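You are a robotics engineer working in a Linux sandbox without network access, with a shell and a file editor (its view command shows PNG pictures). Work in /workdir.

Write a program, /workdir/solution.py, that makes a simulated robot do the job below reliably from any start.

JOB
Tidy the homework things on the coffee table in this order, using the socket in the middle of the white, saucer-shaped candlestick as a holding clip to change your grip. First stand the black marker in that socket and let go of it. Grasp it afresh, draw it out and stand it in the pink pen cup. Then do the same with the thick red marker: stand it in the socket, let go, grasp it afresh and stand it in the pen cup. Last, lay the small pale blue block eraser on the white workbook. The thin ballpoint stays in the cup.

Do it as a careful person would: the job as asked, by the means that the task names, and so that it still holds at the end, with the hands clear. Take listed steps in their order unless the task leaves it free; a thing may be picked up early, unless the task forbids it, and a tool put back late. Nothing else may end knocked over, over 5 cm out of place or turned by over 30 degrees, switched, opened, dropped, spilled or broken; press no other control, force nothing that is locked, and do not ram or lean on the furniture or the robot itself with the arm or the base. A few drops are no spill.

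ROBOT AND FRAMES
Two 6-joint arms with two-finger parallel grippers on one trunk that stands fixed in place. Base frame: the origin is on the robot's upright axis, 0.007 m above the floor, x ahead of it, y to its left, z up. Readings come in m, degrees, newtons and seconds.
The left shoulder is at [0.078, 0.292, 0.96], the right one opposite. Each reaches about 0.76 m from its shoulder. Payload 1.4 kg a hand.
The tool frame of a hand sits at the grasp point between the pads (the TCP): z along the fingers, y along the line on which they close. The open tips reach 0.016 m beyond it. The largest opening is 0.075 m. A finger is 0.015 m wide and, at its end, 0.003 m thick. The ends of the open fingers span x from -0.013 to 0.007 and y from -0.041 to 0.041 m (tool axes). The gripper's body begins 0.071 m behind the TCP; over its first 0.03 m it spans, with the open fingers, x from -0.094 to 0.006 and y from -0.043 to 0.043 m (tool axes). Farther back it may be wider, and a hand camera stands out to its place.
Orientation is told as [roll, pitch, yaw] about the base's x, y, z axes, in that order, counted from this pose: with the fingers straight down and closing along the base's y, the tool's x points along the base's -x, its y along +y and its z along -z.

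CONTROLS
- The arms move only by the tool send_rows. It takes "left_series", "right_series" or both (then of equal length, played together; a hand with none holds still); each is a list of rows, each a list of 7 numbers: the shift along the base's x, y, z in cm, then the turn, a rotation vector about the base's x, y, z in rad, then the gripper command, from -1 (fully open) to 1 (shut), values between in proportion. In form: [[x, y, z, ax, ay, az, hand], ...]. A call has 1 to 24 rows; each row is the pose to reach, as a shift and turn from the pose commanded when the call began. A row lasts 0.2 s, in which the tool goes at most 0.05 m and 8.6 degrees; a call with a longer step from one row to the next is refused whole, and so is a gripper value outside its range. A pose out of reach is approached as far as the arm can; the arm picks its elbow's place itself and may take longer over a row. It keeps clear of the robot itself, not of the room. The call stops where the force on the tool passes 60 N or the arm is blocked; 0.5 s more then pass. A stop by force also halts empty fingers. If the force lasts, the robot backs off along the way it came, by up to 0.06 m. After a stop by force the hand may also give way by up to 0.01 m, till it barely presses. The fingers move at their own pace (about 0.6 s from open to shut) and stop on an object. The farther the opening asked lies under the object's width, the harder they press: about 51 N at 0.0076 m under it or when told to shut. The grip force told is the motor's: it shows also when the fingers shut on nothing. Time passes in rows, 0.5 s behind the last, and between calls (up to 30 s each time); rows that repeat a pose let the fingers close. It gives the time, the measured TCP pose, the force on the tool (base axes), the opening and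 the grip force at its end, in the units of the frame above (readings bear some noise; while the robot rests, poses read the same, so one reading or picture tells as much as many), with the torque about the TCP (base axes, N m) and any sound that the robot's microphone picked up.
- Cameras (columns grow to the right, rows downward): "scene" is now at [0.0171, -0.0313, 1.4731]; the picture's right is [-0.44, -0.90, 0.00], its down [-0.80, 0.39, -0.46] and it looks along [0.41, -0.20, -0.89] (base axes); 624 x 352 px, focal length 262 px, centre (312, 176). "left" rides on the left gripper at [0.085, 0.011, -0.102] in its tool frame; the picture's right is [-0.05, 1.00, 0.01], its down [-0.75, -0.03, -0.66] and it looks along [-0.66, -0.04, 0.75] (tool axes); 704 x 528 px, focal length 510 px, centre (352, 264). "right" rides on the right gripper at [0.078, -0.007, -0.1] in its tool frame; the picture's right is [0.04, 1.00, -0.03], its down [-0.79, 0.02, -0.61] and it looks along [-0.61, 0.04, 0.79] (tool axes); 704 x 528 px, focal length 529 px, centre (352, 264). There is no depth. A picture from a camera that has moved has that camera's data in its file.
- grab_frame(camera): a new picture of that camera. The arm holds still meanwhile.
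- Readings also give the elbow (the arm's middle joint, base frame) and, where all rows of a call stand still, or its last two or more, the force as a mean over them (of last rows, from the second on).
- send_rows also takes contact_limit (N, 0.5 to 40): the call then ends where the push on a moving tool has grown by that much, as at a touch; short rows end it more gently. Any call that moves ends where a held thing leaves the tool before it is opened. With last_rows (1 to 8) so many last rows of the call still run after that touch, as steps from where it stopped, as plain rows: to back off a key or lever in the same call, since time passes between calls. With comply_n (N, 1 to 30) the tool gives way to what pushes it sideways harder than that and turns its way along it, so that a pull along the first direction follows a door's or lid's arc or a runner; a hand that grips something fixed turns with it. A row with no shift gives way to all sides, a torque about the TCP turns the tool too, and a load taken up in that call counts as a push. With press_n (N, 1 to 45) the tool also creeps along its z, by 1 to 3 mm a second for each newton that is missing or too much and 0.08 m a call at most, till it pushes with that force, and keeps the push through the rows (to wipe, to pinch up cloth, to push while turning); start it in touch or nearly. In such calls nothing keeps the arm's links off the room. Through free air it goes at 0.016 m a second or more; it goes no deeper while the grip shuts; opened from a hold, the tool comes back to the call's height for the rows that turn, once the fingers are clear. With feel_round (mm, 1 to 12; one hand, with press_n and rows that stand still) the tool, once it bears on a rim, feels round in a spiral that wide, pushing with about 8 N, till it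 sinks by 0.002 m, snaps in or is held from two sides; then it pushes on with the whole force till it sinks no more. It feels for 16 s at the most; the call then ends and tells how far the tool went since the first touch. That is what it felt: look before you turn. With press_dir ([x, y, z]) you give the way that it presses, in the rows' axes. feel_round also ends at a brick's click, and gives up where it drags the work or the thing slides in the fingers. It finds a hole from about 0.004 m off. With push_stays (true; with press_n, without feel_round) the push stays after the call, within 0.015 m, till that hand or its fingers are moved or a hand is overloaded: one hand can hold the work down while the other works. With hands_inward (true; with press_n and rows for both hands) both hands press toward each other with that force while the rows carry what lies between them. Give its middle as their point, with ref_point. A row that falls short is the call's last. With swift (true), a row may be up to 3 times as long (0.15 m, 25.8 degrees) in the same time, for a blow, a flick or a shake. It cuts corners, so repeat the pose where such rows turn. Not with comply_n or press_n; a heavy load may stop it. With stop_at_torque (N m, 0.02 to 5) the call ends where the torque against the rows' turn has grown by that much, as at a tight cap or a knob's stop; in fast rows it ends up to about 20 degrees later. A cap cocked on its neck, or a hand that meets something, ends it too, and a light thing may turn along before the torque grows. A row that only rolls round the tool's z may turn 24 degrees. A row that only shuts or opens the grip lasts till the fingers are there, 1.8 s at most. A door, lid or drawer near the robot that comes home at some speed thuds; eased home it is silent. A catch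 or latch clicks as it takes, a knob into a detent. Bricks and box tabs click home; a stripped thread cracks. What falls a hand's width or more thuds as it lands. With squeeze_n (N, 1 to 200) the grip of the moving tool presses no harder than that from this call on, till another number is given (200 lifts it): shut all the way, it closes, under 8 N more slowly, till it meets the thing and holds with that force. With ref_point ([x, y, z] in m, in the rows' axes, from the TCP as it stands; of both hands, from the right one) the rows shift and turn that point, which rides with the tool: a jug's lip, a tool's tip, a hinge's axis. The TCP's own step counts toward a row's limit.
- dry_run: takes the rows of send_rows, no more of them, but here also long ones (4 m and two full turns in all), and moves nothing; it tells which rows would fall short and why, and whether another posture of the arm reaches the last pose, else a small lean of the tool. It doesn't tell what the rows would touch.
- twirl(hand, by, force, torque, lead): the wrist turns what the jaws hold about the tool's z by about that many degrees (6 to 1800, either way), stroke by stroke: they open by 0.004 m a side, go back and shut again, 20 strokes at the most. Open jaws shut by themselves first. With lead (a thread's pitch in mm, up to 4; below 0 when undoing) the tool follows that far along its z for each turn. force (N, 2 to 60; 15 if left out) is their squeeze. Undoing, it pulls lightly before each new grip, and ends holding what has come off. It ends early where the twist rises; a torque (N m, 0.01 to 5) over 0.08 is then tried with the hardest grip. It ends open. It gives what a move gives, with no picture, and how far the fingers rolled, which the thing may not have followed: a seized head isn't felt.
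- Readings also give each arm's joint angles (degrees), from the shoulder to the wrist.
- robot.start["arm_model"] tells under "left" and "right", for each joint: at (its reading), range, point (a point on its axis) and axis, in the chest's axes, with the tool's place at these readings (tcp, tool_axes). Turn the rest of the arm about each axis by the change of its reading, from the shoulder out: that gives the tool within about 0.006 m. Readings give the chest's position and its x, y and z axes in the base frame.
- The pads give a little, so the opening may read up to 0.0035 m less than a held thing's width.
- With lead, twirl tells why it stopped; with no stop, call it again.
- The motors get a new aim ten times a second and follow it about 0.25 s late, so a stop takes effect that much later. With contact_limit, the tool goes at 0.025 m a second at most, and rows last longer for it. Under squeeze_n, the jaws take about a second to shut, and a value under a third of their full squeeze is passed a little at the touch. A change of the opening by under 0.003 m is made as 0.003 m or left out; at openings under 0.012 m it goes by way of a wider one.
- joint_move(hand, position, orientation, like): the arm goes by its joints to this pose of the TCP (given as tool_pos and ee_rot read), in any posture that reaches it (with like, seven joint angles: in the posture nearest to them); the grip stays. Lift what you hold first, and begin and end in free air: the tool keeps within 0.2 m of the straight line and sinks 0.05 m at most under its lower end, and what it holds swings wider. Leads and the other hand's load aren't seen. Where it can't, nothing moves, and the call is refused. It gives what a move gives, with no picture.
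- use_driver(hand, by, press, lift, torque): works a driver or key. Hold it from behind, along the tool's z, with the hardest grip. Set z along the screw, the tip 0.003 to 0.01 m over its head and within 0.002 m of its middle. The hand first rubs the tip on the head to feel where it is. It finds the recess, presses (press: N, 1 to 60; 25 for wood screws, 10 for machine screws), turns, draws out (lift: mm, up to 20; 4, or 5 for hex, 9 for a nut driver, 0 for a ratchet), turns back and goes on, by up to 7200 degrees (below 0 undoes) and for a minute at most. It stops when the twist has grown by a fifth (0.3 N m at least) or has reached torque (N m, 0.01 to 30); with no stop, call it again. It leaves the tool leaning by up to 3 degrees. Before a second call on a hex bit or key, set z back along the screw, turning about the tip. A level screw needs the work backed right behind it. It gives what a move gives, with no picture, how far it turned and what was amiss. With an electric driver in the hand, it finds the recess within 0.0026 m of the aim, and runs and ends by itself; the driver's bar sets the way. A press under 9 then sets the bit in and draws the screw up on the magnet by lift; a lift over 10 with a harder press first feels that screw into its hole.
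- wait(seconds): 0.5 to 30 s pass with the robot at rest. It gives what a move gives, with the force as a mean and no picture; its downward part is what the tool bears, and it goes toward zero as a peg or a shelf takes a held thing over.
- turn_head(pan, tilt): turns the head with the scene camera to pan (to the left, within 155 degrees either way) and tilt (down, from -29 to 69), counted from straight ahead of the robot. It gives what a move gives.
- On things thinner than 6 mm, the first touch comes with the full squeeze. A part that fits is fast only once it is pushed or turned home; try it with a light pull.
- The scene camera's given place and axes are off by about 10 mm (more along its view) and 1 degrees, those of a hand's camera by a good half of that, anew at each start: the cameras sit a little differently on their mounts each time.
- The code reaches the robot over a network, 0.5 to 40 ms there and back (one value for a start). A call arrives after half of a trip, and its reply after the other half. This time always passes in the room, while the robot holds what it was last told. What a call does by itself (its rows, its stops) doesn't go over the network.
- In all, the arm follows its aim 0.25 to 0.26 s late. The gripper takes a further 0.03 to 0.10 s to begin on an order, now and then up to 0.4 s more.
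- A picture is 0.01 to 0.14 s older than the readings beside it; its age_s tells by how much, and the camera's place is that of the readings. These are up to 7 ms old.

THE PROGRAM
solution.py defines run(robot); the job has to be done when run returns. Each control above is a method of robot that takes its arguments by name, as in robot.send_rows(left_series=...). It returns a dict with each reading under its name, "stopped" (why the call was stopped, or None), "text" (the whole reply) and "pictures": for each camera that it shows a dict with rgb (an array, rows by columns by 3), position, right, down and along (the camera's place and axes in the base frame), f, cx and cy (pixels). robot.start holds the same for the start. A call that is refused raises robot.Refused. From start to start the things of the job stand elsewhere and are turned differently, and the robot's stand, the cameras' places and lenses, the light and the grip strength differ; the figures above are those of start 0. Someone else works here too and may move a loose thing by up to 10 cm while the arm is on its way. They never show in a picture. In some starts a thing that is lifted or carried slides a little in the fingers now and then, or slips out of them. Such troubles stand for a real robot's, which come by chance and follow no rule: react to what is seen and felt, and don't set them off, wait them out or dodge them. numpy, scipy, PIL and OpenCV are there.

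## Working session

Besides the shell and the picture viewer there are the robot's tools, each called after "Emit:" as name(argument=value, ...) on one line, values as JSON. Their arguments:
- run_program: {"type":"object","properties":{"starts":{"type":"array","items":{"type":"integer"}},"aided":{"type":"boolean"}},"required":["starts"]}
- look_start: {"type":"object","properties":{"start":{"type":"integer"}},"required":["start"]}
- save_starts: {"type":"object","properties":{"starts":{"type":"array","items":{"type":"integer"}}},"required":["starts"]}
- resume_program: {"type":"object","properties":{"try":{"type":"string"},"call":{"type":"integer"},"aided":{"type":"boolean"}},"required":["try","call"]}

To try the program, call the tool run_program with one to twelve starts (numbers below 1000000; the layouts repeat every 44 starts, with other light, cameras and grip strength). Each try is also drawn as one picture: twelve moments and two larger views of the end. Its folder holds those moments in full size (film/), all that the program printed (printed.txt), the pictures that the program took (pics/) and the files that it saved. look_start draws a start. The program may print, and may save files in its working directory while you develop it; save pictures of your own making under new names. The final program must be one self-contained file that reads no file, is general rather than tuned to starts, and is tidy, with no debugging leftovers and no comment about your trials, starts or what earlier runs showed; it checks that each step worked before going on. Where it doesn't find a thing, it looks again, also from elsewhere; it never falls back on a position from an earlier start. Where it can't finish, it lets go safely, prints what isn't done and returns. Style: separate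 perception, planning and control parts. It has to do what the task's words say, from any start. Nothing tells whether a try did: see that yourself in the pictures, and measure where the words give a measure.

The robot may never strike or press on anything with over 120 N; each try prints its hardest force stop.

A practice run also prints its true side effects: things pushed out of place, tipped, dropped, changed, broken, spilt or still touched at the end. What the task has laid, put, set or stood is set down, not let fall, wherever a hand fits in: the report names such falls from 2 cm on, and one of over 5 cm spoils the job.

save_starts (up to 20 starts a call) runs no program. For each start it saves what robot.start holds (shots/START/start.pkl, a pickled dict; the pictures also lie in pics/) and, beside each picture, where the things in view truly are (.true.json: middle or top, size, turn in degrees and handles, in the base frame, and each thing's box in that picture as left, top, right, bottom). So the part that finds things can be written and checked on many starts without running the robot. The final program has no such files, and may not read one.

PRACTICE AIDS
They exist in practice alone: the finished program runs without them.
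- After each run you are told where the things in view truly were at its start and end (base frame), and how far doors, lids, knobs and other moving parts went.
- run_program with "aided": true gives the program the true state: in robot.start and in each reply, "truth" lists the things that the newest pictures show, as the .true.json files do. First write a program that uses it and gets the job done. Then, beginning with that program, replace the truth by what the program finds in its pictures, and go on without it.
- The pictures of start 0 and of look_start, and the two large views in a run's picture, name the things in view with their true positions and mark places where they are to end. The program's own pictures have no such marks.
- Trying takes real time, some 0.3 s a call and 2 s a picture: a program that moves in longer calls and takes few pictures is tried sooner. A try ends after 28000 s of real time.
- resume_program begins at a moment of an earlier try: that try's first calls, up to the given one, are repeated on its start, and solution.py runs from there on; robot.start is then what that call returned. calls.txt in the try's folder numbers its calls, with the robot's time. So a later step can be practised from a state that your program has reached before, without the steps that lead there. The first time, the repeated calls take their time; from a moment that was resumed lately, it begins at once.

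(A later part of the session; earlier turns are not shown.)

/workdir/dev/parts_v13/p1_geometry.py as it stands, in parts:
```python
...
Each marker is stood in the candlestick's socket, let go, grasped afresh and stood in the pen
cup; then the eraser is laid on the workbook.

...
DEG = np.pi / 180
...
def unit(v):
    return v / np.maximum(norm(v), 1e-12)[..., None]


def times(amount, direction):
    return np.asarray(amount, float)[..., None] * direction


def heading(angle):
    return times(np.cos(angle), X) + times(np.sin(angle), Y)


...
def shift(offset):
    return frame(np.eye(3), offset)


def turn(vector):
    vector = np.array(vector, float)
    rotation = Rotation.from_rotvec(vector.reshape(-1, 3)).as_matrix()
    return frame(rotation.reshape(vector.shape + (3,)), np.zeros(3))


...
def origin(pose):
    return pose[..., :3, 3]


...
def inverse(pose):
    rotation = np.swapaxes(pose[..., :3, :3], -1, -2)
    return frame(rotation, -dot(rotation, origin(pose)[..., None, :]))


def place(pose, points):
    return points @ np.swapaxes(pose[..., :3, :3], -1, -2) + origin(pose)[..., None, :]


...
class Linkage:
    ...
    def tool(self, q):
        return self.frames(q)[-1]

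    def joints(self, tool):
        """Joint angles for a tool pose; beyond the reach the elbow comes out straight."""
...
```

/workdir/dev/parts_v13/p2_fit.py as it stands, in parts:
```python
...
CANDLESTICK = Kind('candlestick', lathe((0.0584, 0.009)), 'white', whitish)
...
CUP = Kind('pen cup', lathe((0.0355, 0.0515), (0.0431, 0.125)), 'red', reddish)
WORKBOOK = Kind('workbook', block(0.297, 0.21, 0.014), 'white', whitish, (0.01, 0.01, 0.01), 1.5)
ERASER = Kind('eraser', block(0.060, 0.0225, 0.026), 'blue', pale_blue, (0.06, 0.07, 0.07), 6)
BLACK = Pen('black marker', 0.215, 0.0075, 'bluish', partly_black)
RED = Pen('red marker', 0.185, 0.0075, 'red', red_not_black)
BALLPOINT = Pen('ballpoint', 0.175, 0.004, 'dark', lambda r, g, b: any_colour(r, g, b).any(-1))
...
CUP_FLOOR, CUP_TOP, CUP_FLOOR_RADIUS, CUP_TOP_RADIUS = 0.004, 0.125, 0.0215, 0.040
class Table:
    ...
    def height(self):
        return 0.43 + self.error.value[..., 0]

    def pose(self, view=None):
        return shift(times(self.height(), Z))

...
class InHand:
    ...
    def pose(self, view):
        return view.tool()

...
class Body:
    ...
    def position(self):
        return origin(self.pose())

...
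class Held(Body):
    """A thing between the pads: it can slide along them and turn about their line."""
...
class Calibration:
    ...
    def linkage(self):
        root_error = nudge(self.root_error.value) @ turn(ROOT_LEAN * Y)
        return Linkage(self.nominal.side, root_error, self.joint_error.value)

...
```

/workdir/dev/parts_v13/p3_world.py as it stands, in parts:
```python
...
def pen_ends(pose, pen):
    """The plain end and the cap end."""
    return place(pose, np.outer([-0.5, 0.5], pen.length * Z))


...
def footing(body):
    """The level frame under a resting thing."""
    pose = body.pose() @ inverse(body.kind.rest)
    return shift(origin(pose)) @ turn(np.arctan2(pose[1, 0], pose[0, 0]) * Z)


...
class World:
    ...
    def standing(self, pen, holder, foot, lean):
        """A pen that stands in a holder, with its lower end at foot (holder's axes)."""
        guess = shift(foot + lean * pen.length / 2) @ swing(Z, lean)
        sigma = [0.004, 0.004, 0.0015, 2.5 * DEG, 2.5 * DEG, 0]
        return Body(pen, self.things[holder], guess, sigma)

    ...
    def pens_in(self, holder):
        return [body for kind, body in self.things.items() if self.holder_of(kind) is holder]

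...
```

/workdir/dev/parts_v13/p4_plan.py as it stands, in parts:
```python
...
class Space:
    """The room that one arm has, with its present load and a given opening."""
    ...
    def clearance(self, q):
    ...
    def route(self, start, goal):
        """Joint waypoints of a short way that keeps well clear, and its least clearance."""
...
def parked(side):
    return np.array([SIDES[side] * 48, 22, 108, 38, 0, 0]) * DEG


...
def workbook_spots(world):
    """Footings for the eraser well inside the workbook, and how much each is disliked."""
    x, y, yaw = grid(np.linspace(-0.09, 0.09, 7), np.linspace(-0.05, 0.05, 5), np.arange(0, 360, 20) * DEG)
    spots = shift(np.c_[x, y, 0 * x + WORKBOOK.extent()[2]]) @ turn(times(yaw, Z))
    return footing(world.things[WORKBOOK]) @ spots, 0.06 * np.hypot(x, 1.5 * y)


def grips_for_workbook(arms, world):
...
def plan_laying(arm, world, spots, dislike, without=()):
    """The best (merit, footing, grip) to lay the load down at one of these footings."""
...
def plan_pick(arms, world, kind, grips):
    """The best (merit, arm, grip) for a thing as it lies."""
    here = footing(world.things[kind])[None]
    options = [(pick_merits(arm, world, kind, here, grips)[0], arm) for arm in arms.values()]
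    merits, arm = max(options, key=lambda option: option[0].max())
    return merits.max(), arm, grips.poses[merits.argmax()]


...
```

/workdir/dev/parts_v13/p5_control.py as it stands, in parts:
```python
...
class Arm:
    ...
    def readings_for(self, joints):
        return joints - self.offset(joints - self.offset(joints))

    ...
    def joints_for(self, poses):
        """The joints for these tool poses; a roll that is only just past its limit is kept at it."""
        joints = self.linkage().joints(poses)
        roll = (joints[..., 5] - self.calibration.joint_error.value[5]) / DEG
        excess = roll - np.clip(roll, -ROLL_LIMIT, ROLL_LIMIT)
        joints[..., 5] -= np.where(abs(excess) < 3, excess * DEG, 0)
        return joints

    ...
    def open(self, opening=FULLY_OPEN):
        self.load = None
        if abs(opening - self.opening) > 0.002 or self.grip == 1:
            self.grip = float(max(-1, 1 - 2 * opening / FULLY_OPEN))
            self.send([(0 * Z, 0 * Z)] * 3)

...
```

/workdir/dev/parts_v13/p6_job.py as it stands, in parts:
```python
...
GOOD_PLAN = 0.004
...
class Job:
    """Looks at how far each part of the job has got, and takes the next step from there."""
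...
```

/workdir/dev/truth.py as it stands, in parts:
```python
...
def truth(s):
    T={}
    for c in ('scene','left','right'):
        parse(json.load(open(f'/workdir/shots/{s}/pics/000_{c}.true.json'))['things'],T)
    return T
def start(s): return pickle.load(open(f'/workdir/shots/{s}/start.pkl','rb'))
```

```bash
cd /workdir/dev && cat parts/p5_control*; cat ../runs/062_start6381/pics/601_right.json; echo; cat inj6.py; cat tr2.sh
```

```text
# ======================================================================================
# Control
# ======================================================================================

class Setback(Exception):
    """A step did not go as planned; the job looks again and decides what to do."""


class OutOfSight(Setback):
    """A place cannot be looked at."""


class BadGrip(Setback):
    """The load doesn't sit in the fingers as believed; it has to be put down and taken anew."""


class Arm:
    """Moves one arm in true coordinates, allowing for its calibration and its joints' friction."""

    FRICTION_LAG = np.array([0.19, 0.72, 0.22, 0.25, 0.36, 0.26]) * DEG + BACKLASH
    GENTLE_SQUEEZE, FULL_SQUEEZE = 15, 200  # newtons

    def __init__(self, robot, side):
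        self.robot, self.side, self.calibration = robot, side, Calibration(side)
        self.other = self.load = self.lost = None
        self.grip, self.misses, self.fell_short = -1.0, [], False
        self.told_joints, self.backlash, self.lag = np.zeros((3, 6))
        self.note(robot.start)
        self.look(robot.start['pictures'].get(side))

    def note(self, reply):
        rotation = Rotation.from_euler('xyz', reply[self.side + '_ee_rot'], degrees=True)
        told = frame(rotation.as_matrix(), reply[self.side + '_tool_pos']) @ FINGERS_DOWN
        before, self.told_joints = self.told_joints, self.calibration.nominal.joints(told)
        self.backlash = np.clip(self.backlash + before - self.told_joints, -BACKLASH, BACKLASH)
        self.opening = reply[self.side + '_gripper_width']

    def linkage(self):
        return self.calibration.linkage()

    def offset(self, told):
        """How far the joints truly are from these readings, apart from their backlash."""
        calibration = self.calibration
        return calibration.joint_error.value + self.view.slack.value + calibration.nominal.droop(told)

    def readings_for(self, joints):
        return joints - self.offset(joints - self.offset(joints))

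    def joints(self):
        return self.told_joints + self.offset(self.told_joints) + self.backlash

    def joints_for(self, poses):
        """The joints for these tool poses; a roll that is only just past its limit is kept at it."""
        joints = self.linkage().joints(poses)
        roll = (joints[..., 5] - self.calibration.joint_error.value[5]) / DEG
        excess = roll - np.clip(roll, -ROLL_LIMIT, ROLL_LIMIT)
        joints[..., 5] -= np.where(abs(excess) < 3, excess * DEG, 0)
        return joints

    def pose(self):
        return self.linkage().tool(self.joints())

    def mount(self):
        return self.view.mount()

    def look(self, picture=None):
        picture = picture or self.robot.grab_frame(camera=self.side)['pictures'][self.side]
        self.view = HandView(picture, self.calibration, self.told_joints, self.backlash, self.opening)
        return self.masked(self.view) if self.calibration.done else self.view

    def masked(self, view):
        view.hide_hand()
        if self.load:
            view.hide(Outline(self.load, view).pixels, margin=3)
        return view

    def blank_view(self):
        """The latest view with only the hand, as it is now, masked: for planning the next."""
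        view = copy.copy(self.view)
        view.opening = self.opening
        return self.masked(view)

    def send(self, changes, **options):
        """Play rows, each given as a shift and a rotation vector from where the call begins."""
        rows = [[*map(float, np.r_[100 * moved, turned]), self.grip] for moved, turned in changes]
        try:
            reply = self.robot.send_rows(**{self.side + '_series': rows}, **options)
        except self.robot.Refused as refusal:
            raise Setback(f'a move was refused: {refusal}') from refusal
        self.note(reply)
        self.fell_short = any('out of reach' in key for key in reply)
        if self.load and self.opening < 0.006:
            self.lost, self.load = (self.load.kind, origin(self.pose() @ self.load.local())), None
            raise Setback(f'the {self.lost[0].name} slipped out of the fingers')
        if reply['stopped']:
            raise Setback(f"the {self.side} arm stopped: {reply['stopped']}")

    def follow(self, waypoints, pace=1.0):
        """Go through joint waypoints; the command leads each joint by its friction lag."""
        corners = self.readings_for(np.vstack([self.joints(), waypoints]))
        if abs(corners[-1, 5]) > (ROLL_LIMIT + 2) * DEG:
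            raise Setback(f'the {self.side} wrist cannot turn that far')
        fine = np.linspace(corners[:-1], corners[1:], 40, axis=1).reshape(-1, 6)
        poses = self.calibration.nominal.tool(fine)
        steps = inverse(poses[:-1]) @ poses[1:]
        rows = np.r_[0, np.cumsum(np.maximum(norm(origin(steps)) / 0.025, norm(turn_of(steps)) / (5 * DEG)))]
        eased = np.interp(np.linspace(0, 1, int(rows[-1] / pace) + 3), [0, 0.2, 0.8, 1], [0, 0.13, 0.87, 1])
        path = np.transpose([np.interp(eased * rows[-1], rows, column) for column in fine.T])
        commands = [path[0] + self.lag]
        for before, q in zip(path, path[1:]):
            self.lag = np.clip(self.lag + 12 * (q - before), -self.FRICTION_LAG, self.FRICTION_LAG)
            commands.append(q + self.lag)
        commands.append(commands[-1])
        for first in range(0, len(commands) - 1, 24):
            part = self.calibration.nominal.tool(commands[first:first + 25])
            self.play(part)
            if norm(origin(part[-1] - self.calibration.nominal.tool(self.told_joints))) > 0.035:
                if not self.fell_short:  # all rows have run, so the tool presses on something
                    self.play(part[::-1])
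                raise Setback(f'the {self.side} arm was held up on its way')

    def play(self, poses):
        """Command these poses in turn; the first stands for the present command."""
        self.send(zip(origin(poses[1:] - poses[0]), turn_of(poses[1:] @ inverse(poses[0]))))

    def glide(self, goal, pace=0.5):
        """Go in a straight line."""
        start = self.pose()
        part = np.linspace(0, 1, 7)[1:]
        poses = turn(times(part, turn_of(goal @ inverse(start)))) @ start
        poses[:, :3, 3] = origin(start) + times(part, origin(goal) - origin(start))
        self.follow(self.joints_for(poses), pace)

    def approach(self, goal, way, gaps):
        """Go to a pose by stops at these distances before it; no joint that bears weight reverses."""
        for gap in gaps:
            if dot(origin(goal) - origin(self.pose()), way) > gap + 0.001:
                self.glide(shift(-gap * way) @ goal)

    def descend_to(self, goal):
        """Come to a pose from above, as the arm does most exactly."""
        if self.joints_for(goal)[1] < self.joints()[1] + 0.7 * DEG:
            self.glide(shift(0.03 * Z) @ goal)
        self.approach(goal, -Z, [0.006])
        if self.pose()[2, 3] > goal[2, 3] + 0.024:
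            raise Setback(f'the {self.side} hand met something on its way down')
        self.glide(goal)

    def inch(self, offset):
        """A short step that the joints' friction has already been taken up for."""
        joints = np.linspace(self.joints(), self.joints_for(shift(offset) @ self.pose()), 3)
        self.play(self.calibration.nominal.tool(self.readings_for(joints)))

    def touch_down(self, goal, beyond, way=-Z):
        """Go on till the tool or its load is borne; gives how far beyond the goal that was."""
        def depth():
            return dot(origin(self.pose()) - origin(goal), way)

        self.glide(shift(0.002 * way) @ self.pose())
        pressed, touches = 0.0, 0
        while depth() < beyond:
            before = depth()
            step = 0.003 if pressed > 0.002 else np.clip(0.3 * abs(before), 0.003, 0.009)
            astray = origin(self.pose()) - origin(goal) - before * way
            self.inch(step * way - np.clip(0.4 * astray, -0.001, 0.001))
            pressed = max(0.0, min(pressed, 0.0022) + step - (depth() - before) - 0.0003)
            touches = touches + 1 if pressed > 0.003 and step < 0.004 else 0
            if touches >= (2 if before < -0.02 else 1):  # so early, a joint may merely have stuck
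                reached = depth()
                if not self.load:
                    self.inch(-pressed * way)
                return min(reached, beyond)
        return np.inf

    def open(self, opening=FULLY_OPEN):
        self.load = None
        if abs(opening - self.opening) > 0.002 or self.grip == 1:
            self.grip = float(max(-1, 1 - 2 * opening / FULLY_OPEN))
            self.send([(0 * Z, 0 * Z)] * 3)

    def grasp(self, kind, pose):
        """Shut the fingers gently on a thing at this pose, and note how it sits between them.

        A marker is then gripped hard against pivoting; rubber is not, as it may cling to a pad.
        """
        before, self.grip = self.opening, 1.0
        hold = self.GENTLE_SQUEEZE if kind is ERASER else self.FULL_SQUEEZE
        try:
            for squeeze in (self.GENTLE_SQUEEZE, hold):
                self.send([(0 * Z, 0 * Z)] * 3, squeeze_n=squeeze)
            held = inverse(self.pose()) @ pose
            width = kind.extent()[abs(held[1, :3]).argmax()]
            if not width - 0.007 < self.opening < width + 0.006:
                raise Setback(f'the fingers did not shut on the {kind.name}')
        except Setback:
            self.open(before)
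            raise
        if isinstance(kind, Pen):
            along = unit(axis(held, 2) * [1, 0, 1])
            middle = origin(swing(axis(held, 2), along) @ held) * [1, 0, 1]
            held = frame(np.transpose([np.cross(Y, along), Y, along]), middle)
        self.load = Held(kind, held)
{"position": [0.2823, -0.048, 0.5807], "right": [-0.9676, 0.2407, -0.0763], "down": [0.0567, 0.5015, 0.8634], "along": [0.2461, 0.8311, -0.4989], "f": 540.1, "cx": 352.0, "cy": 264.0, "age_s": 0.026}

# more detail in the trace; no faults
_mh = measure_held
def measure_held(load, views):
    b = _mh(load, views); e = b.error.value
    TRACE[-1] += ' well %d end %.2f slant %.0f->%.0f slide %.0f' % (b.well_seen, b.end_clearness, *[np.arctan2(P[0, 2], -P[2, 2]) / DEG for P in (load.local(), b.local())], e[SLIDE] * 1e3); return b
_travel, _D = Scout.travel, []
def _tr(s, arm, joints):
    try: return _travel(s, arm, joints)
    except Setback as e:
        if 'clear way' in str(e):
            sp = Space(arm, s.world, other_stays=True)
            TRACE.append('%d NOWAY from %.4f to %.4f margin %.4f at %s' % (len(LOG) - 1, sp.clearance(arm.joints()), sp.clearance(joints), arm.linkage().margin(joints), [f.name for f in traceback.extract_stack() if f.name not in ('g', '_tr')][-4:]))
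            if len(_D) < 3:
                _D.append(dict(side=arm.side, q0=arm.joints(), q1=joints, caps=sp.capsules, balls=sp.balls, floor=sp.floor, explored=sp.explored.data, tool0=arm.pose(), tool1=arm.linkage().tool(joints),
                               load=arm.load and arm.load.local(), things={k.name: b.pose() for k, b in s.world.things.items()}))
                pickle.dump(_D, open('noway.pkl', 'wb'))
        raise
Scout.travel = _tr
for r in "$@"; do echo $r; grep "INJECT\|measure_held\|touch_down\|!!" ../runs/$r/trace.txt | sed 's/measure_held([a-z]* marker:[0-9.]*) -> //; s/touch_down([a-z]* *\([0-9.]*\).*) ->/td/; s/ marker//g; s/  */ /g' | awk '/well/{l=$0;next}{if(l)print l;l="";if($2=="td")$1="";print}' | cut -c1-90| tr '\n' ';' | sed 's/ td inf; td/ SINK/g' | cut -c1-2400; echo; done
```

```bash
cd /workdir/dev && ls -t *.py | head -30; cat feas.py | head -70; cat parts/p1_geometry.py | sed -n '/^class Linkage/,$p' | head -120
```

```text
final_v13.py
t_6235c.py
e33.py
e32.py
t_ver.py
t_6235b.py
t_6235.py
inj6.py
final_v12.py
e31.py
mk_sq.py
t_thud.py
inj5.py
e30.py
t_sc.py
t_eo4.py
t_eo3.py
t_eo2.py
t_eo.py
inj4.py
qs.py
final_v11.py
inj3.py
t_rise.py
t_post2.py
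t_post.py
t_drift.py
final_v10.py
sheet.py
e29.py
from base import *
import truth as tr,itertools
def dot(a,b): return (a*b).sum(-1)
def unit(a): return a/np.linalg.norm(a,axis=-1,keepdims=True)
def margin(side,p,R):
    s=1 if side=='left' else -1
    x,z=R[...,0],R[...,2]
    W=p-0.044*x-0.1663*z-[0.06,0.3*s,0.96]
    az=np.arctan2(W[...,1],W[...,0]);u=np.stack([np.cos(az),np.sin(az),0*az],-1);n=np.stack([-np.sin(az),np.cos(az),0*az],-1)
    lat=np.arcsin(np.clip(dot(z,n),-1,1));pitch=np.arctan2(dot(z,u),z[...,2])%(2*np.pi)
    r=np.hypot(W[...,0],W[...,1])-0.02-0.074*np.sin(pitch);h=W[...,2]-0.074*np.cos(pitch)
    d=np.hypot(r,h);a,b=0.264,0.2522
    el=np.arccos(np.clip((d*d-a*a-b*b)/(2*a*b),-1,1))
    q2=np.arctan2(r,h)-np.arctan2(b*np.sin(el),a+b*np.cos(el));q3=el+np.radians(13.76)
    y0=unit(n-dot(n,z)[...,None]*z);roll=np.arctan2(dot(x,y0),dot(x,np.cross(y0,z)))
    q1=np.degrees(-s*az);D=np.degrees
    ex=.06+np.cos(az)*(.02+a*np.sin(q2));ez=.96+a*np.cos(q2);wx=.06+np.cos(az)*(.02+r);wz=.96+h
    cl=np.min([np.hypot(np.maximum(ex+(wx-ex)*t-.16,0),np.maximum(abs(ez+(wz-ez)*t-.88)-.013,0))-.028-.012*t for t in np.linspace(0,1,8)],0)
    return np.min([(.5162-d)*1000,(np.interp(q1,[48,55,60,65,70],[118,109,105,103,99])-D(q2))*4,(88-abs(D(pitch-q2-q3)))*3,(75-abs(D(lat)))*3,(118-abs(D(roll)))*2,(139-D(q3))*4,cl*1000],0)
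def frame(d,e,a):
    """d: marker down dir, e: perpendicular approach dir, a signed"""
    a=np.radians(a);z=np.cos(a)*d+abs(np.sin(a))*e;x=np.sign(a)*(-abs(np.sin(a))*d+np.cos(a)*e)
    return np.stack([x,np.cross(z,x),z],-1)
Z=np.array([0,0,1.])
if __name__=='__main__':
  for s in range(44):
    T=tr.truth(s);zt=T['coffee table']['foot_top_z'][1];C=np.array(T['white candlestick_top']['top']);out=''
    for name in('black','red'):
        t=T[name];yaw=np.radians(t['yaw']+90);d0=np.array([np.cos(yaw),np.sin(yaw),0]);Ln=t['size'][2];res={}
        for side,flip,sg in itertools.product(('left','right'),(1,-1),(1,)):
          best=(-99,)
          for a,L in itertools.product(range(45,91,5),np.arange(.08,Ln-.034,.01)):
            d=d0*flip;p=t['centre']+d*(Ln/2-L)+[0,0,.008];m1=max(margin(side,p,frame(d,rv(d*np.radians(b))@-Z,a*sg)) for b in(-B,0,B)) if (B:=8) else 0
            psi=np.radians(np.arange(0,360,5));e=np.c_[np.cos(psi),np.sin(psi),0*psi]
            rad=unit((C-[.06,.3 if side=='left' else -.3,0])*[1,1,0]);m2=-99
            for tl in(0,4):
                Q=rv(np.cross(rad,Z)*np.radians(tl));m=margin(side,C+Q@Z*(L+.004),Q@frame(-Z,e,a*sg))
                cup=np.array(T['pen cup']['centre']);m=np.where(e@unit((cup-C)*[1,1,0])<-.6,-99,m)
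                m2=max(m2,m.max())
            best=max(best,(round(min(m1,m2)),a,round(L*100)))
          if best[0]>-5: out+=f' {name[0]}:{side[0]}{"U" if flip>0 else "D"}{best}'.replace(', ',',')
    print(s,out)
class Linkage:
    """The geometry of one arm, whose root and joints may be off from what the robot takes them to be."""

    def __init__(self, side, root_error=np.eye(4), joint_error=0.0):
        self.side, self.joint_error = side, joint_error
        self.root = shift(ARM_ROOT * [1, SIDES[side], 1]) @ root_error

    def frames(self, q):
        """The poses of shoulder, elbow, wrist, flange and tool."""
        q = np.moveaxis(np.asarray(q), -1, 0)
        shoulder = self.root @ turn(times(q[0], Z)) @ shift(SHOULDER * X)
        elbow = shoulder @ turn(times(q[1], Y)) @ shift(UPPER_ARM * Z)
        wrist = elbow @ turn(times(q[2], Y)) @ shift(FOREARM * Z)
        flange = wrist @ turn(times(q[3], Y)) @ shift(WRIST * Z)
        tool = flange @ turn(times(q[4], -X)) @ turn(times(q[5], Z)) @ shift(TCP)
        return shoulder, elbow, wrist, flange, tool

    def tool(self, q):
        return self.frames(q)[-1]

    def joints(self, tool):
        """Joint angles for a tool pose; beyond the reach the elbow comes out straight."""
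        tool = inverse(self.root) @ tool
        x, z, flange = axis(tool, 0), axis(tool, 2), origin(tool @ shift(-TCP))
        azimuth = np.arctan2(flange[..., 1], flange[..., 0])
        ahead, aside = heading(azimuth), heading(azimuth + np.pi / 2)
        pitch = np.arctan2(dot(z, ahead), z[..., 2]) % (2 * np.pi)
        out = dot(flange, ahead) - SHOULDER - WRIST * np.sin(pitch)
        up = flange[..., 2] - WRIST * np.cos(pitch)
        bend = (out ** 2 + up ** 2 - UPPER_ARM ** 2 - FOREARM ** 2) / (2 * UPPER_ARM * FOREARM)
        elbow = np.arccos(np.clip(bend, -1, 1))
        shoulder = np.arctan2(out, up) - np.arctan2(FOREARM * np.sin(elbow),
                                                    UPPER_ARM + FOREARM * np.cos(elbow))
        across = unit(aside - times(dot(aside, z), z))
        roll = np.arctan2(dot(x, across), dot(x, np.cross(across, z)))
        yaw = np.arcsin(np.clip(dot(z, aside), -1, 1))
        return np.stack([azimuth, shoulder, elbow, pitch - shoulder - elbow, yaw, roll], -1)

    def margin(self, q):
        """Roughly how far the tool can still go before a joint ends or the arm meets the stand."""
        azimuth, shoulder, elbow, pitch, yaw, roll = np.moveaxis(q - self.joint_error, -1, 0) / DEG
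        straightest = np.minimum(q[..., 2], elbow * DEG)
        stretch = (UPPER_ARM + FOREARM) * (1 - np.cos(straightest / 2)) - 0.002 - 0.03 * (straightest <= 0)
        inward_limit = INWARD_LIMIT((shoulder + 1, elbow + 0.5))
        ends = [0.22 * (inward_limit + SIDES[self.side] * azimuth), 0.25 * (100 - abs(azimuth)),
                0.25 * (118 - shoulder), 0.25 * (shoulder + 5), 0.25 * (125 - elbow),
                0.15 * (88 - abs(pitch - 13.8)), 0.15 * (80 - abs(yaw)), 0.12 * (ROLL_LIMIT - abs(roll))]
        return np.minimum(stretch, np.min(ends, 0) * DEG)

    def droop(self, q):
        """How far the joints bend and drop through their play under the arm's own weight."""
        shoulder, elbow, wrist, flange, tool = self.frames(q)
        points = [origin(f) for f in (shoulder, elbow, wrist, flange, flange, tool @ shift(HAND_MIDDLE))]
        hinges = [axis(elbow, 1)] * 3 + [-axis(flange, 0), axis(tool, 2)]
        moments = [0 * shoulder[..., 0, 0]]
        for i, hinge in enumerate(hinges):
            lever = sum(mass * (point - points[i]) for mass, point in zip(MASSES[i:], points[i:]))
            moments.append(dot(np.cross(lever, -Z), hinge))
        loads = np.stack(moments, -1) / USUAL_MOMENTS
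        return BEND * loads + PLAY * np.tanh(loads / 0.08)
```

```bash
cd /workdir/dev && cat t_rise.py | head -50; sed -n 1,60p t_6235c.py; sed -n '/^class Calibration/,/^def fit_fingers/p' parts/p2_fit.py | head -190
```

```text
import replay,json,numpy as np,pickle
G,J,F,V=replay.replay('039_start4657',stop=234)
globals().update({k:v for k,v in G.items() if k[:2]!='__'})
arm=J.arms['left'];W=J.world;tm=arm.view.told_mount
print('cup',W.things[CUP].position()*1000,'jerr',arm.calibration.joint_error.value/DEG)
for n in (266,295,326):
    j=json.load(open(f'/workdir/runs/038_start4657/pics/{n}_left.json'))
    R=np.transpose([j['right'],j['down'],j['along']]);u,_,vt=np.linalg.svd(R)
    T=frame(u@vt,j['position'])@inverse(tm);q=arm.calibration.nominal.joints(T)
    arm.told_joints=q;hover=arm.pose();st=hover@inverse(arm.load.grip())
    print(n,'q',q/DEG,'margin',1000*arm.linkage().margin(arm.joints()),'tool',origin(hover)*1000,'z',axis(hover,2)*100)
    for d in (.11,.125):
        arm.told_joints=arm.readings_for(arm.joints_for(shift(-d*Z)@hover))
        lifts=np.arange(0,.19,.02);P=shift(times(lifts,Z))@arm.pose();jj=arm.joints_for(P)
        cl=Space(arm,W).clearance(jj);m=arm.linkage().margin(jj)
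        print('  down',d,'q',arm.told_joints/DEG,'\n   clear',cl*1000,'\n   margin',m*1000,'best',lifts[np.where(m>-.002,np.minimum(cl,.035)+.01*np.minimum(lifts,.06),-1).argmax()])
from t_6235 import *
ref=load_views('059_start6235');P='/workdir/runs/058_start6235/pics/%d_left.png'
W=world_of(ref[-1]);U=[rebuild(ref,P%n,.075) for n in(403,405)]
for v in U:
    c=W.detect(v,CUP,W.things[CUP].position(),.1);S=shift(W.things[CUP].position()-c.position());v.o['cam']=S@v.o['cam'];v.o['tool']=S@v.o['tool']
W.things[BLACK]=W.standing(BLACK,CUP,0*Z,Z);print('seen in the cup:',[k.name for k in W.sight_standing(U,RED,CUP)])
for r in pickle.load(open('ver.pkl','rb')):
    if r[2] and r[3][0,1]<.53: print(r[0],r[1],r[3][:,1].round(2).tolist(),end='; ')
class Calibration:
    """How an arm's root, its joints and its camera's mount differ from what the robot tells."""

    def __init__(self, side):
        self.nominal, self.done = Linkage(side), False
        self.root_error = Unknown(0.009, 0.003, 0.003, 0.003, 0.006, 0.003)
        self.joint_error = Unknown(*np.array([1, 1.3, 2.2, 3.5, 2, 3]) * DEG)
        self.mount_error = Unknown(0.006, 0.006, 0.012, *[0.6 * DEG] * 3)

    def linkage(self):
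        root_error = nudge(self.root_error.value) @ turn(ROOT_LEAN * Y)
        return Linkage(self.nominal.side, root_error, self.joint_error.value)

    def unknowns(self):
        return [self.root_error, self.joint_error, self.mount_error]


class HandView(View):
    def __init__(self, picture, calibration, told_joints, backlash, opening):
        super().__init__(picture)
        self.calibration, self.opening = calibration, opening
        self.joints = told_joints + backlash + calibration.nominal.droop(told_joints)
        self.told_mount = inverse(calibration.nominal.tool(told_joints)) @ self.told
        self.slack = Unknown(*[0.06 * DEG] * 6)

    def tool(self):
        error = self.calibration.joint_error.value + self.slack.value
        return self.calibration.linkage().tool(self.joints + error)

    def mount(self):
        return self.told_mount @ nudge(self.calibration.mount_error.value)

    def camera(self):
        return self.tool() @ self.mount()

    def unknowns(self):
        return self.calibration.unknowns() + [self.slack]

    def hide_hand(self, margin=3):
        """Mask the hand and nothing else."""
        self.free = np.pad(np.ones(np.subtract(self.rgb.shape[:2], 4), np.uint8), 2)
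        base = np.array([(-0.075, 0.002, -0.06), (0.006, 0, -0.08), (0.006, 0.028, -0.07)])
        finger = np.vstack([Finger.EDGE, base]) + (self.opening / 2 + 0.001 * (margin == 0)) * Y
        body = np.array([(6, -70, -67), (6, 70, -67), (6, 70, -120), (6, -70, -120)]) / 1000
        for part in (finger, finger * [1, -1, 1], body):
            self.hide(self.pixels(place(inverse(self.mount()), part)), margin)


class Outline:
    """Points on a body's silhouette in one view, and the picture's edges that match them."""

    def __init__(self, body, view):
        self.body, self.view = body, view
        corners = body.kind.corners
        seen = body.in_camera(view, corners)
        pixels = view.pixels(seen)
        order = body.silhouette(pixels)
        sides = np.diff(pixels[order], axis=0)
        way = np.r_[0, np.cumsum(norm(np.diff(seen[order], axis=0)))]
        count = int(np.clip(norm(sides).sum() / 2.5, 32, 200))
        at = np.interp((np.arange(count) + 0.5) / count * way[-1], way, np.arange(len(way)))
        side, part = at.astype(int), (at % 1)[:, None]
        a, b = order[side], order[side + 1]
        self.points = corners[a] + part * (corners[b] - corners[a])
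        self.pixels = view.pixels(seen[a] + part * (seen[b] - seen[a]))
        self.normals = unit(sides[side, ::-1] * [1, -1])
        self.visible = view.shows(self.pixels)
        self.weights = np.zeros(count)

    def strength(self, pixels):
        """How strong an edge like the outline's the picture has at these pixels."""
        cue = self.body.cue
        slope = sample(self.view.cue(cue)[1], pixels)
        across, along = (ndimage.uniform_filter1d(dot(slope, direction), 3, mode='wrap')
                         for direction in (-self.normals, self.normals[:, ::-1] * [1, -1]))
        return edge_strength(abs(across) if cue == 'steady' else across, along) * self.view.shows(pixels)

    def support(self, faint=1.0):
        """From 0 to 1, how well each point lies on an edge, with the unknowns as they are now."""
        return saturate(self.strength(self.view.pixels(self.body.in_camera(self.view, self.points))) / faint)

    def match(self, reach):
        """Move each point along its normal to the best edge within reach."""
        steps = np.linspace(-reach, reach, 25)
        strength = self.strength(self.beside(*steps))
        best = (np.sqrt(strength) * (1 - 0.25 * (steps[:, None] / reach) ** 2)).argmax(0)
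        self.pixels = self.pixels + times(steps[best], self.normals)
        self.weights = saturate(strength.T[np.arange(len(best)), best]) * self.visible
        return self

    def beside(self, *steps):
        """The outline's pixels, moved outward by each of these steps."""
        return self.pixels + np.multiply.outer(steps, self.normals)

    def edge_score(self):
        """From 0 to 1, how much of the visible outline, on all its sides, lies on edges of its cue."""
        support = saturate(self.strength(self.beside(-1, 0, 1)).max(0))[self.visible]
        lopsided = norm((support - support.mean()) @ self.normals[self.visible]) / len(support)
        return (support.mean() - 0.7 * lopsided) * min(1, 0.6 + 0.6 * self.visible.mean())

    def border_score(self):
        """Likewise, but for any two colours that meet there; a line on a plain ground doesn't count."""
        def size(changes):
            return norm(ndimage.uniform_filter1d(changes, 5, axis=-2, mode='wrap'))

        colours, slopes = self.view.colours()
        slope = np.stack([sample(part, self.beside(-1, 0, 1)) for part in slopes], -1)
        across, along = (size(dot(slope, direction[:, None]))
                         for direction in (self.normals, self.normals[:, ::-1] * [1, -1]))
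        inner, outer = sample(colours, self.beside(-0.013 * self.view.focal, 0.013 * self.view.focal))
        support = saturate(np.minimum(edge_strength(across, along).max(0), size(outer - inner) / 2))
        return support[self.visible].mean() * min(1, 0.3 + self.visible.mean()) - 0.12

    def score(self):
        if self.visible.mean() < 0.15:
            return 0.0
        return self.border_score() if self.body.kind in (WORKBOOK, ERASER) else self.edge_score()

    def has_its_colour(self):
        seen = self.pixels[self.visible]
        if len(seen) < 5:
            return False
        inside = 0.65 * seen + 0.35 * seen.mean(0)
        colours = sample(self.view.rgb, inside).astype(float)
        return self.body.kind.colour(*colours.T).mean() > 0.4

    def misfit(self):
        return dot(self.view.pixels(self.body.in_camera(self.view, self.points)) - self.pixels,
                   self.normals)

    def unknowns(self):
        return self.body.unknowns() + self.view.unknowns()


def linearise(function, unknowns, step=1e-6):
    """The function's value and its slopes, from one call on a stack of changed unknowns."""
    values = [u.value for u in unknowns]
    count = sum(map(len, values))
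    changes = np.split(step * np.eye(count + 1, count, -1), np.cumsum([len(v) for v in values]), 1)
    for u, change in zip(unknowns, changes):
        u.value = u.value + change
    result = function()
    for u, value in zip(unknowns, values):
        u.value = value
    return result[0], (result[1:] - result[0]) / step


def adjust(outlines, unknowns, tolerance, rounds=2):
    """Robust least squares: change the unknowns so that the outlines lie on their edges."""
    ends = np.cumsum([len(u.value) for u in unknowns])
    columns = {u: np.arange(end - len(u.value), end) for u, end in zip(unknowns, ends)}
    sigma = np.concatenate([u.sigma for u in unknowns])
    for _ in range(rounds):
        matrix = np.eye(len(sigma))
        pull = -np.concatenate([u.value for u in unknowns]) / sigma
        for outline in outlines:
            used = [u for u in outline.unknowns() if u in columns]
            misfit, slopes = linearise(outline.misfit, used)
            index = np.concatenate([columns[u] for u in used])
            slopes = slopes * sigma[index, None]
            weights = 0.2 * outline.weights / (1 + (misfit / tolerance) ** 2) ** 2
            matrix[np.ix_(index, index)] += (slopes * weights) @ slopes.T
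            pull[index] -= (slopes * weights) @ misfit
        step = np.linalg.solve(matrix, pull) * sigma
        for u in unknowns:
            u.value = u.value + step[columns[u]]


def fit(bodies, views, unknowns, reaches=(6, 4, 2.5, 2)):
    """Pull the bodies' outlines onto the pictures' edges; gives the matched outlines."""
    for reach in reaches:
        outlines = [Outline(body, view).match(reach) for body in bodies for view in views]
        adjust(outlines, unknowns, reach)
    for outline in outlines:
        outline.weights = outline.weights / (1 + (outline.misfit() / 1.5) ** 2) ** 2
    return outlines


def best_fit(bodies, views, least):
    """Fit each of these guesses to the views; gives the one that fits best, if well enough."""
    best = None
    for body in bodies:
        fit([body], views, [body.error])
        outlines = [Outline(body, view) for view in views]
        body.score = np.mean([o.score() * o.has_its_colour() for o in outlines])
        if body.score > least:
            best, least = body, body.score
    return best
```

```bash
cd /workdir/dev && cat t_6235.py | head -40; cat truth.py | head -30; ls ../shots | wc -l; sed -n '/^class Held/,/^def /p' parts/p2b_pens.py parts/p2_fit.py | head -40
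```

```text
from lib import *
import json
def load_views(run):
    d='/workdir/runs/'+run;V=pickle.load(open(d+'/views.pkl','rb'));pics=sorted(glob.glob(d+'/pics/*.png'))[3:]
    for o in V: o['file']=pics[o['npic']-1]
    return V
def told_cam(f):
    j=json.load(open(f[:-3]+'json'));return frame(Rotation.from_matrix(np.transpose([j[k] for k in('right','down','along')])).as_matrix(),j['position'])
def rebuild(ref,f,opening):
    T=told_cam(f);side=f.split('_')[-1][:-4]
    o=min((o for o in ref if o['side']==side and o['done']),key=lambda o:norm(origin(told_cam(o['file'])-T))+.3*norm(turn_of(told_cam(o['file'])@inverse(T))))
    cam=T@inverse(told_cam(o['file']))@o['cam']
    return Plain({**o,'file':f,'cam':cam,'tool':cam@inverse(o['cam'])@o['tool'],'opening':opening})
def prior(pen,slant): return inverse(pen_grip(np.array(pen.length-.026),np.array(slant*DEG),np.array([-.004,0,.004])))@shift(pen.length/2*Z)
def canon(held):
    along=unit(axis(held,2)*[1,0,1]);return frame(np.transpose([np.cross(Y,along),Y,along]),origin(held)*[1,0,1])
def sl(b): P=b.local();return '%.2f w%d e%.2f slant %.0f slide %.0f'%(b.score,b.well_seen,b.end_clearness,np.arctan2(P[0,2],-P[2,2])/DEG,b.error.value[SLIDE]*1e3)
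if __name__=='__main__':
    ref=load_views('059_start6235');P='/workdir/runs/058_start6235/pics/%d_left.png'
    V={n:rebuild(ref,P%n,.014) for n in(357,367,369,371,374)}
    for s in(10,20,32):
        H=Held(RED,canon(prior(RED,s)));print('prior',s)
        for ns in([357],[367],[369],[371],[374],[371,357],[367,371,357]): print('  ',ns,sl(measure_held(H,[V[n] for n in ns])))
    W=world_of(ref[-1]);U=[rebuild(ref,P%n,.075) for n in(403,405)]
    for v in U:
        c=W.detect(v,CUP,W.things[CUP].position(),.1);v.o['cam']=v.told=shift(W.things[CUP].position()-c.position())@v.o['cam'];v.o['tool']=shift(W.things[CUP].position()-c.position())@v.o['tool']
    f=W.detect_standing(U,RED,CUP);print(f and (f.score,pen_colour(f,U,.15)),[getattr(W.detect_pen(v,RED,W.things[CUP].position(),.25),'score',None) for v in U])
    mont([draw(v,[f])[20:380,100:500] for v in U],cols=2,labels=['a','b'])
import json,os,pickle,numpy as np
def parse(L,T=None):
    T={} if T is None else T
    for t in L:
        n=t['name']
        if n=='marker': n='black' if t['size'][2]>0.2 else 'red'
        if 'top' in t: n+='_top'
        T[n]=t
    return T
def truth(s):
    T={}
    for c in ('scene','left','right'):
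        parse(json.load(open(f'/workdir/shots/{s}/pics/000_{c}.true.json'))['things'],T)
    return T
def start(s): return pickle.load(open(f'/workdir/shots/{s}/start.pkl','rb'))
51
class Held(Body):
    """A thing between the pads: it can slide along them and turn about their line."""

    def __init__(self, kind, held):
        self.pivot = frame(held[:3, :3], 0.006 * Z)
        self.well_seen, self.end_clearness = False, 0.0
        sigma = [0.0012, 0.0005, 0.0025, 0.7 * DEG, 1 * DEG, 0]
        super().__init__(kind, InHand(), inverse(self.pivot) @ held, sigma)

    def local(self):
        return self.pivot @ nudge(self.error.value) @ self.guess

    def grip(self):
        """The tool's pose in the frame at a pen's lower end."""
        return shift(self.kind.length / 2 * Z) @ inverse(self.local())


class Finger(Body):
    """A finger's outline as the hand's own camera sees it: outer edge, tip, inner edge."""

    EDGE = np.array([(6.1, 20.9, -47), (5.9, 7, -13.2), (5.4, 2.7, 13.7), (5, 1.3, 15),
                     (3.8, 0.1, 14.6), (-4.3, -0.6, 12.6), (-19.6, 0.2, -0.2), (-45, 2, -28)]) / 1000

    def __init__(self, sign, opening):
        edge = (self.EDGE + opening / 2 * Y) * [1, sign, 1]
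        super().__init__(Kind('finger', edge, 'steady', any_colour), InHand(), np.eye(4), np.zeros(6))

    def silhouette(self, pixels):
        return np.arange(len(pixels))


# ======================================================================================
# Perception, 2: pictures, and the fitting of outlines to their edges
# ======================================================================================

# Each cue turns a picture into one in which a thing is lighter than its ground,
# scaled so that a faint edge has a slope of about 1: (function of r, g, b; blur in pixels).
CUES = {
    'white': (lambda r, g, b: np.minimum(g, b) / 7, 0.7),
    'red': (lambda r, g, b: (r - g) / 5, 0.7),
```

```bash
cd /workdir/dev && cat > sim_e.py <<'E'
import sys,glob,numpy as np,truth as tr,types,warnings
src=sys.argv[1] if len(sys.argv)>1 else 'parts'
exec(''.join(open(f).read() for f in sorted(glob.glob(src+'/p*.py'))))
np.set_printoptions(precision=1,suppress=True,linewidth=200)
def make(s,rng):
    robot=types.SimpleNamespace(start=tr.start(s));J=Job(robot);W=J.world;T=tr.truth(s)
    zt=T['coffee table']['foot_top_z'][1]
    h0=W.table.height();W.table.height=lambda:zt;W.table.pose=lambda:shift(zt*Z)
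    def put(k,c,yaw=0):
        W.put(k,shift(np.r_[c[:2],zt])@turn(yaw*DEG*Z));W.last_place[k]=W.things[k].position();W.supported.append(W.last_place[k])
    put(CUP,T['pen cup']['centre']);put(CANDLESTICK,T['white candlestick_top']['top'])
    put(ERASER,T['eraser']['centre'],T['eraser']['yaw']+90*(T['eraser']['size'][1]>T['eraser']['size'][0]))
    put(WORKBOOK,T['workbook']['centre'],T['workbook']['yaw']+90*(T['workbook']['size'][1]>T['workbook']['size'][0]))
    for n in('black','red'): W.supported.append(np.array(T[n]['centre']))
    for a in J.arms.values():
        a.calibration.done=True;a.told_joints=a.readings_for(parked(a.side))
    lean_pens(W,rng);return J,T
def lean(W,pen,az):
    foot=-(CUP_FLOOR_RADIUS-pen.radius)*heading(az)+CUP_FLOOR*Z;top=(CUP_TOP_RADIUS-pen.radius)*heading(az)+CUP_TOP*Z
    return W.standing(pen,CUP,foot,unit(top-foot))
def lean_pens(W,rng):
    for pen in(BLACK,RED,BALLPOINT): W.things[pen]=lean(W,pen,rng.uniform(0,6.283))
def gap_to(space,q,caps):
    sp=copy.copy(space);sp.capsules=caps;sp.floor=-5
    return sp.clearance(q)
def dense(start,way):
    c=np.vstack([start,way]);return np.linspace(c[:-1],c[1:],50,axis=1).reshape(-1,6)
if __name__=='__main__':
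  R=[]
  for s in (list(map(int,sys.argv[2:])) or range(44)):
    for seed in range(2 if len(sys.argv)<3 else 6):
        rng=np.random.default_rng(seed+s*10)
        try: J,T=make(s,rng)
        except KeyError as e: print(s,'no',e);break
        W=J.world
        merit,arm,grip=plan_pick(J.arms,W,ERASER,grips_for_workbook(J.arms,W))
        if merit<GOOD_PLAN-.004: print(s,'relay');break
        goal=footing(W.things[ERASER])@grip;arm.load=Held(ERASER,inverse(goal)@W.things.pop(ERASER).pose());arm.opening=.024
        arm.told_joints=arm.readings_for(arm.joints_for(shift(.05*Z)@goal))
        spots,dislike=workbook_spots(W);_,spot,g2=plan_laying(arm,W,spots,dislike,without=[WORKBOOK])
        sp=Space(arm,W,other_stays=True);way,cl=sp.route(arm.joints(),arm.joints_for(shift(.06*Z)@spot@g2))
        q=dense(arm.joints(),way);pens=[(*pen_ends(b.pose(),b.kind),b.kind.radius) for b in W.pens_in(CUP)]
        env=np.array([gap_to(sp,q,[(*pen_ends(lean(W,BLACK,a).pose(),BLACK),BLACK.radius)]).min() for a in np.arange(12)*30*DEG])
        qp=arm.joints_for(shift(times(np.linspace(0,.06,7),Z))@goal)
        envp=np.array([gap_to(sp,qp,[(*pen_ends(lean(W,BLACK,a).pose(),BLACK),BLACK.radius)]).min() for a in np.arange(12)*30*DEG])
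        hand=origin(arm.linkage().tool(q));cup=[(*place(W.things[CUP].pose(),np.outer([.03,.1],Z)),.046)]
        r=np.array([merit,cl,sp.clearance(q).min(),gap_to(sp,q,pens).min(),gap_to(sp,q,cup).min(),env.min(),envp.min(),gap_to(sp,qp,pens).min(),hand[:,2].max()-sp.floor])*1e3
        R.append(r)
        if r[5]<15 or len(sys.argv)>2: print(s,arm.side[0],'merit %.0f route %.0f dense %.0f pens %.0f cup %.0f anylean %.0f pick-anylean %.0f pick-pens %.0f top %.0f'%tuple(r))
  R=np.array(R);print(len(R));print(np.quantile(R,[0,.1,.5,.9,1],axis=0))
E
time python3 sim_e.py parts 1; time python3 sim_e.py parts
```

```text
Traceback (most recent call last):
  File "/workdir/dev/sim_e.py", line 33, in <module>
    try: J,T=make(s,rng)
             ~~~~^^^^^^^
  File "/workdir/dev/sim_e.py", line 11, in make
    put(CUP,T['pen cup']['centre']);put(CANDLESTICK,T['white candlestick_top']['top'])
    ~~~^^^^^^^^^^^^^^^^^^^^^^^^^^^^
  File "/workdir/dev/sim_e.py", line 10, in put
    W.put(k,shift(np.r_[c[:2],zt])@turn(yaw*DEG*Z));W.last_place[k]=W.things[k].position();W.supported.append(W.last_place[k])
                                                                    ~~~~~~~~~~~~~~~~~~~~^^
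  File "<string>", line 348, in position
  File "<string>", line 345, in pose
TypeError: make.<locals>.<lambda>() takes 0 positional arguments but 1 was given

real	0m0.497s
user	0m0.521s
sys	0m0.090s
Traceback (most recent call last):
  File "/workdir/dev/sim_e.py", line 33, in <module>
    try: J,T=make(s,rng)
             ~~~~^^^^^^^
  File "/workdir/dev/sim_e.py", line 11, in make
    put(CUP,T['pen cup']['centre']);put(CANDLESTICK,T['white candlestick_top']['top'])
    ~~~^^^^^^^^^^^^^^^^^^^^^^^^^^^^
  File "/workdir/dev/sim_e.py", line 10, in put
    W.put(k,shift(np.r_[c[:2],zt])@turn(yaw*DEG*Z));W.last_place[k]=W.things[k].position();W.supported.append(W.last_place[k])
                                                                    ~~~~~~~~~~~~~~~~~~~~^^
  File "<string>", line 348, in position
  File "<string>", line 345, in pose
TypeError: make.<locals>.<lambda>() takes 0 positional arguments but 1 was given

real	0m0.378s
user	0m0.514s
sys	0m0.044s
```

```bash
cd /workdir/dev && grep -n -A16 '^class Table' parts/*.py | cut -d- -f3- ; sed -i 's/W.table.pose=lambda:shift/W.table.pose=lambda *a:shift/' sim_e.py; time python3 sim_e.py parts 1; time python3 sim_e.py parts
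```

```text
parts/p2_fit.py:96:class Table:
    """The table top; its height is measured, starting from that of a usual coffee table."""

    def __init__(self):
        self.error = Unknown(0.04)

    def height(self):
        return 0.43 + self.error.value[..., 0]

    def pose(self, view=None):
        return shift(times(self.height(), Z))

    def unknowns(self):
        return [self.error]


class InHand:
1 r merit 10 route 37 dense 37 pens 42 cup 37 anylean -12 pick-anylean 28 pick-pens 79 top 176
1 r merit 10 route 20 dense 18 pens 18 cup 23 anylean -8 pick-anylean 28 pick-pens 55 top 191
1 r merit 10 route 35 dense 34 pens 46 cup 40 anylean -15 pick-anylean 28 pick-pens 59 top 158
1 r merit 10 route 29 dense 29 pens 33 cup 29 anylean -30 pick-anylean 28 pick-pens 104 top 172
1 r merit 10 route 21 dense 21 pens 21 cup 50 anylean -8 pick-anylean 28 pick-pens 39 top 196
1 r merit 10 route 24 dense 14 pens 14 cup 35 anylean -6 pick-anylean 28 pick-pens 43 top 186
6
[[ 10.3  20.4  14.5  14.5  22.8 -29.6  28.2  39.3 157.6]
 [ 10.3  20.9  16.4  16.4  25.8 -22.5  28.2  41.3 164.7]
 [ 10.3  26.2  24.9  27.   35.6 -10.   28.2  56.9 181.3]
 [ 10.3  35.9  35.5  43.6  44.9  -6.6  28.2  91.4 193.2]
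 [ 10.3  36.6  36.5  45.6  49.9  -5.6  28.2 104.  195.8]]
1 r merit 10 route 35 dense 34 pens 36 cup 40 anylean -15 pick-anylean 28 pick-pens 79 top 158
1 r merit 10 route 22 dense 20 pens 20 cup 33 anylean -7 pick-anylean 28 pick-pens 55 top 202
2 r merit 7 route 34 dense 33 pens 33 cup 57 anylean 11 pick-anylean 51 pick-pens 68 top 115
3 r merit 11 route 12 dense 12 pens 12 cup 53 anylean -9 pick-anylean -6 pick-pens 11 top 96
3 r merit 11 route 50 dense 49 pens 49 cup 53 anylean -4 pick-anylean -6 pick-pens 51 top 139
5 relay
6 r merit 10 route 34 dense 34 pens 40 cup 34 anylean -23 pick-anylean -0 pick-pens 39 top 130
6 r merit 10 route 27 dense 27 pens 27 cup 34 anylean 2 pick-anylean -0 pick-pens 23 top 149
7 no 'eraser'
8 r merit 9 route 43 dense 43 pens 48 cup 43 anylean 15 pick-anylean 58 pick-pens 134 top 98
9 r merit 9 route 46 dense 46 pens 53 cup 46 anylean -6 pick-anylean -17 pick-pens 53 top 92
10 r merit 8 route 42 dense 41 pens 41 cup 59 anylean -3 pick-anylean 150 pick-pens 158 top 117
11 l merit 7 route 18 dense 18 pens 18 cup 46 anylean 13 pick-anylean 10 pick-pens 20 top 133
11 l merit 7 route 16 dense 16 pens 16 cup 38 anylean -2 pick-anylean 10 pick-pens 22 top 157
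12 relay
13 relay
14 relay
15 l merit 6 route 38 dense 38 pens 46 cup 38 anylean -18 pick-anylean 101 pick-pens 178 top 170
15 l merit 6 route 25 dense 25 pens 25 cup 33 anylean -8 pick-anylean 101 pick-pens 110 top 229
16 relay
17 r merit 12 route 38 dense 36 pens 36 cup 43 anylean -26 pick-anylean 39 pick-pens 104 top 186
17 r merit 12 route 34 dense 33 pens 33 cup 67 anylean -1 pick-anylean 39 pick-pens 53 top 188
18 r merit 3 route 31 dense 21 pens 33 cup 63 anylean 13 pick-anylean 40 pick-pens 66 top 160
19 l merit 4 route 50 dense 50 pens 75 cup 50 anylean 11 pick-anylean 18 pick-pens 115 top 92
20 relay
21 relay
22 relay
23 r merit 12 route 31 dense 31 pens 31 cup 79 anylean 2 pick-anylean 78 pick-pens 102 top 195
25 relay
27 r merit 11 route 42 dense 42 pens 46 cup 82 anylean 5 pick-anylean 86 pick-pens 84 top 166
27 r merit 11 route 42 dense 42 pens 42 cup 65 anylean -13 pick-anylean 86 pick-pens 134 top 168
28 r merit 10 route 45 dense 45 pens 45 cup 74 anylean 3 pick-anylean 34 pick-pens 109 top 138
28 r merit 10 route 40 dense 40 pens 40 cup 69 anylean 10 pick-anylean 34 pick-pens 34 top 94
29 r merit 12 route 41 dense 41 pens 41 cup 63 anylean -7 pick-anylean 48 pick-pens 48 top 142
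29 r merit 12 route 39 dense 39 pens 39 cup 68 anylean 6 pick-anylean 48 pick-pens 50 top 169
30 l merit 1 route 21 dense 21 pens 43 cup 21 anylean 10 pick-anylean 69 pick-pens 69 top 108
31 r merit 10 route 24 dense 23 pens 23 cup 52 anylean -7 pick-anylean 28 pick-pens 69 top 224
31 r merit 10 route 29 dense 28 pens 28 cup 47 anylean -9 pick-anylean 28 pick-pens 83 top 187
32 relay
33 r merit 12 route 41 dense 41 pens 62 cup 41 anylean -20 pick-anylean 84 pick-pens 149 top 118
33 r merit 12 route 31 dense 31 pens 31 cup 78 anylean 7 pick-anylean 84 pick-pens 84 top 183
34 relay
35 relay
36 l merit 2 route 36 dense 36 pens 78 cup 53 anylean 14 pick-anylean 54 pick-pens 117 top 92
38 l merit 7 route 27 dense 27 pens 27 cup 51 anylean -7 pick-anylean 14 pick-pens 69 top 172
38 l merit 7 route 34 dense 34 pens 40 cup 48 anylean -18 pick-anylean 14 pick-pens 113 top 146
40 r merit 8 route 19 dense 19 pens 19 cup 36 anylean 10 pick-anylean 7 pick-pens 19 top 163
40 r merit 8 route 20 dense 20 pens 20 cup 36 anylean 9 pick-anylean 7 pick-pens 19 top 146
41 r merit 4 route 42 dense 42 pens 84 cup 42 anylean 10 pick-anylean 74 pick-pens 131 top 92
42 r merit 6 route 25 dense 25 pens 39 cup 25 anylean -16 pick-anylean -18 pick-pens 50 top 220
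42 r merit 6 route 25 dense 25 pens 44 cup 25 anylean -25 pick-anylean -18 pick-pens 55 top 107
43 relay
60
[[  1.1  11.9  11.9  11.9  21.3 -26.1 -17.7  10.8  91.8]
 [  2.6  22.2  20.8  22.8  34.  -16.1  -0.3  30.2  92. ]
 [  8.2  37.6  36.6  40.5  56.9  10.   48.1  71.8 135.4]
 [ 12.   48.1  47.7  60.8  79.9  34.3 101.7 141.7 188.5]
 [ 12.   59.8  59.7  87.9  98.4  50.5 149.7 180.  228.8]]
real	0m3.497s
user	0m3.556s
sys	0m0.140s

real	0m39.757s
user	0m38.900s
sys	0m0.424s
```

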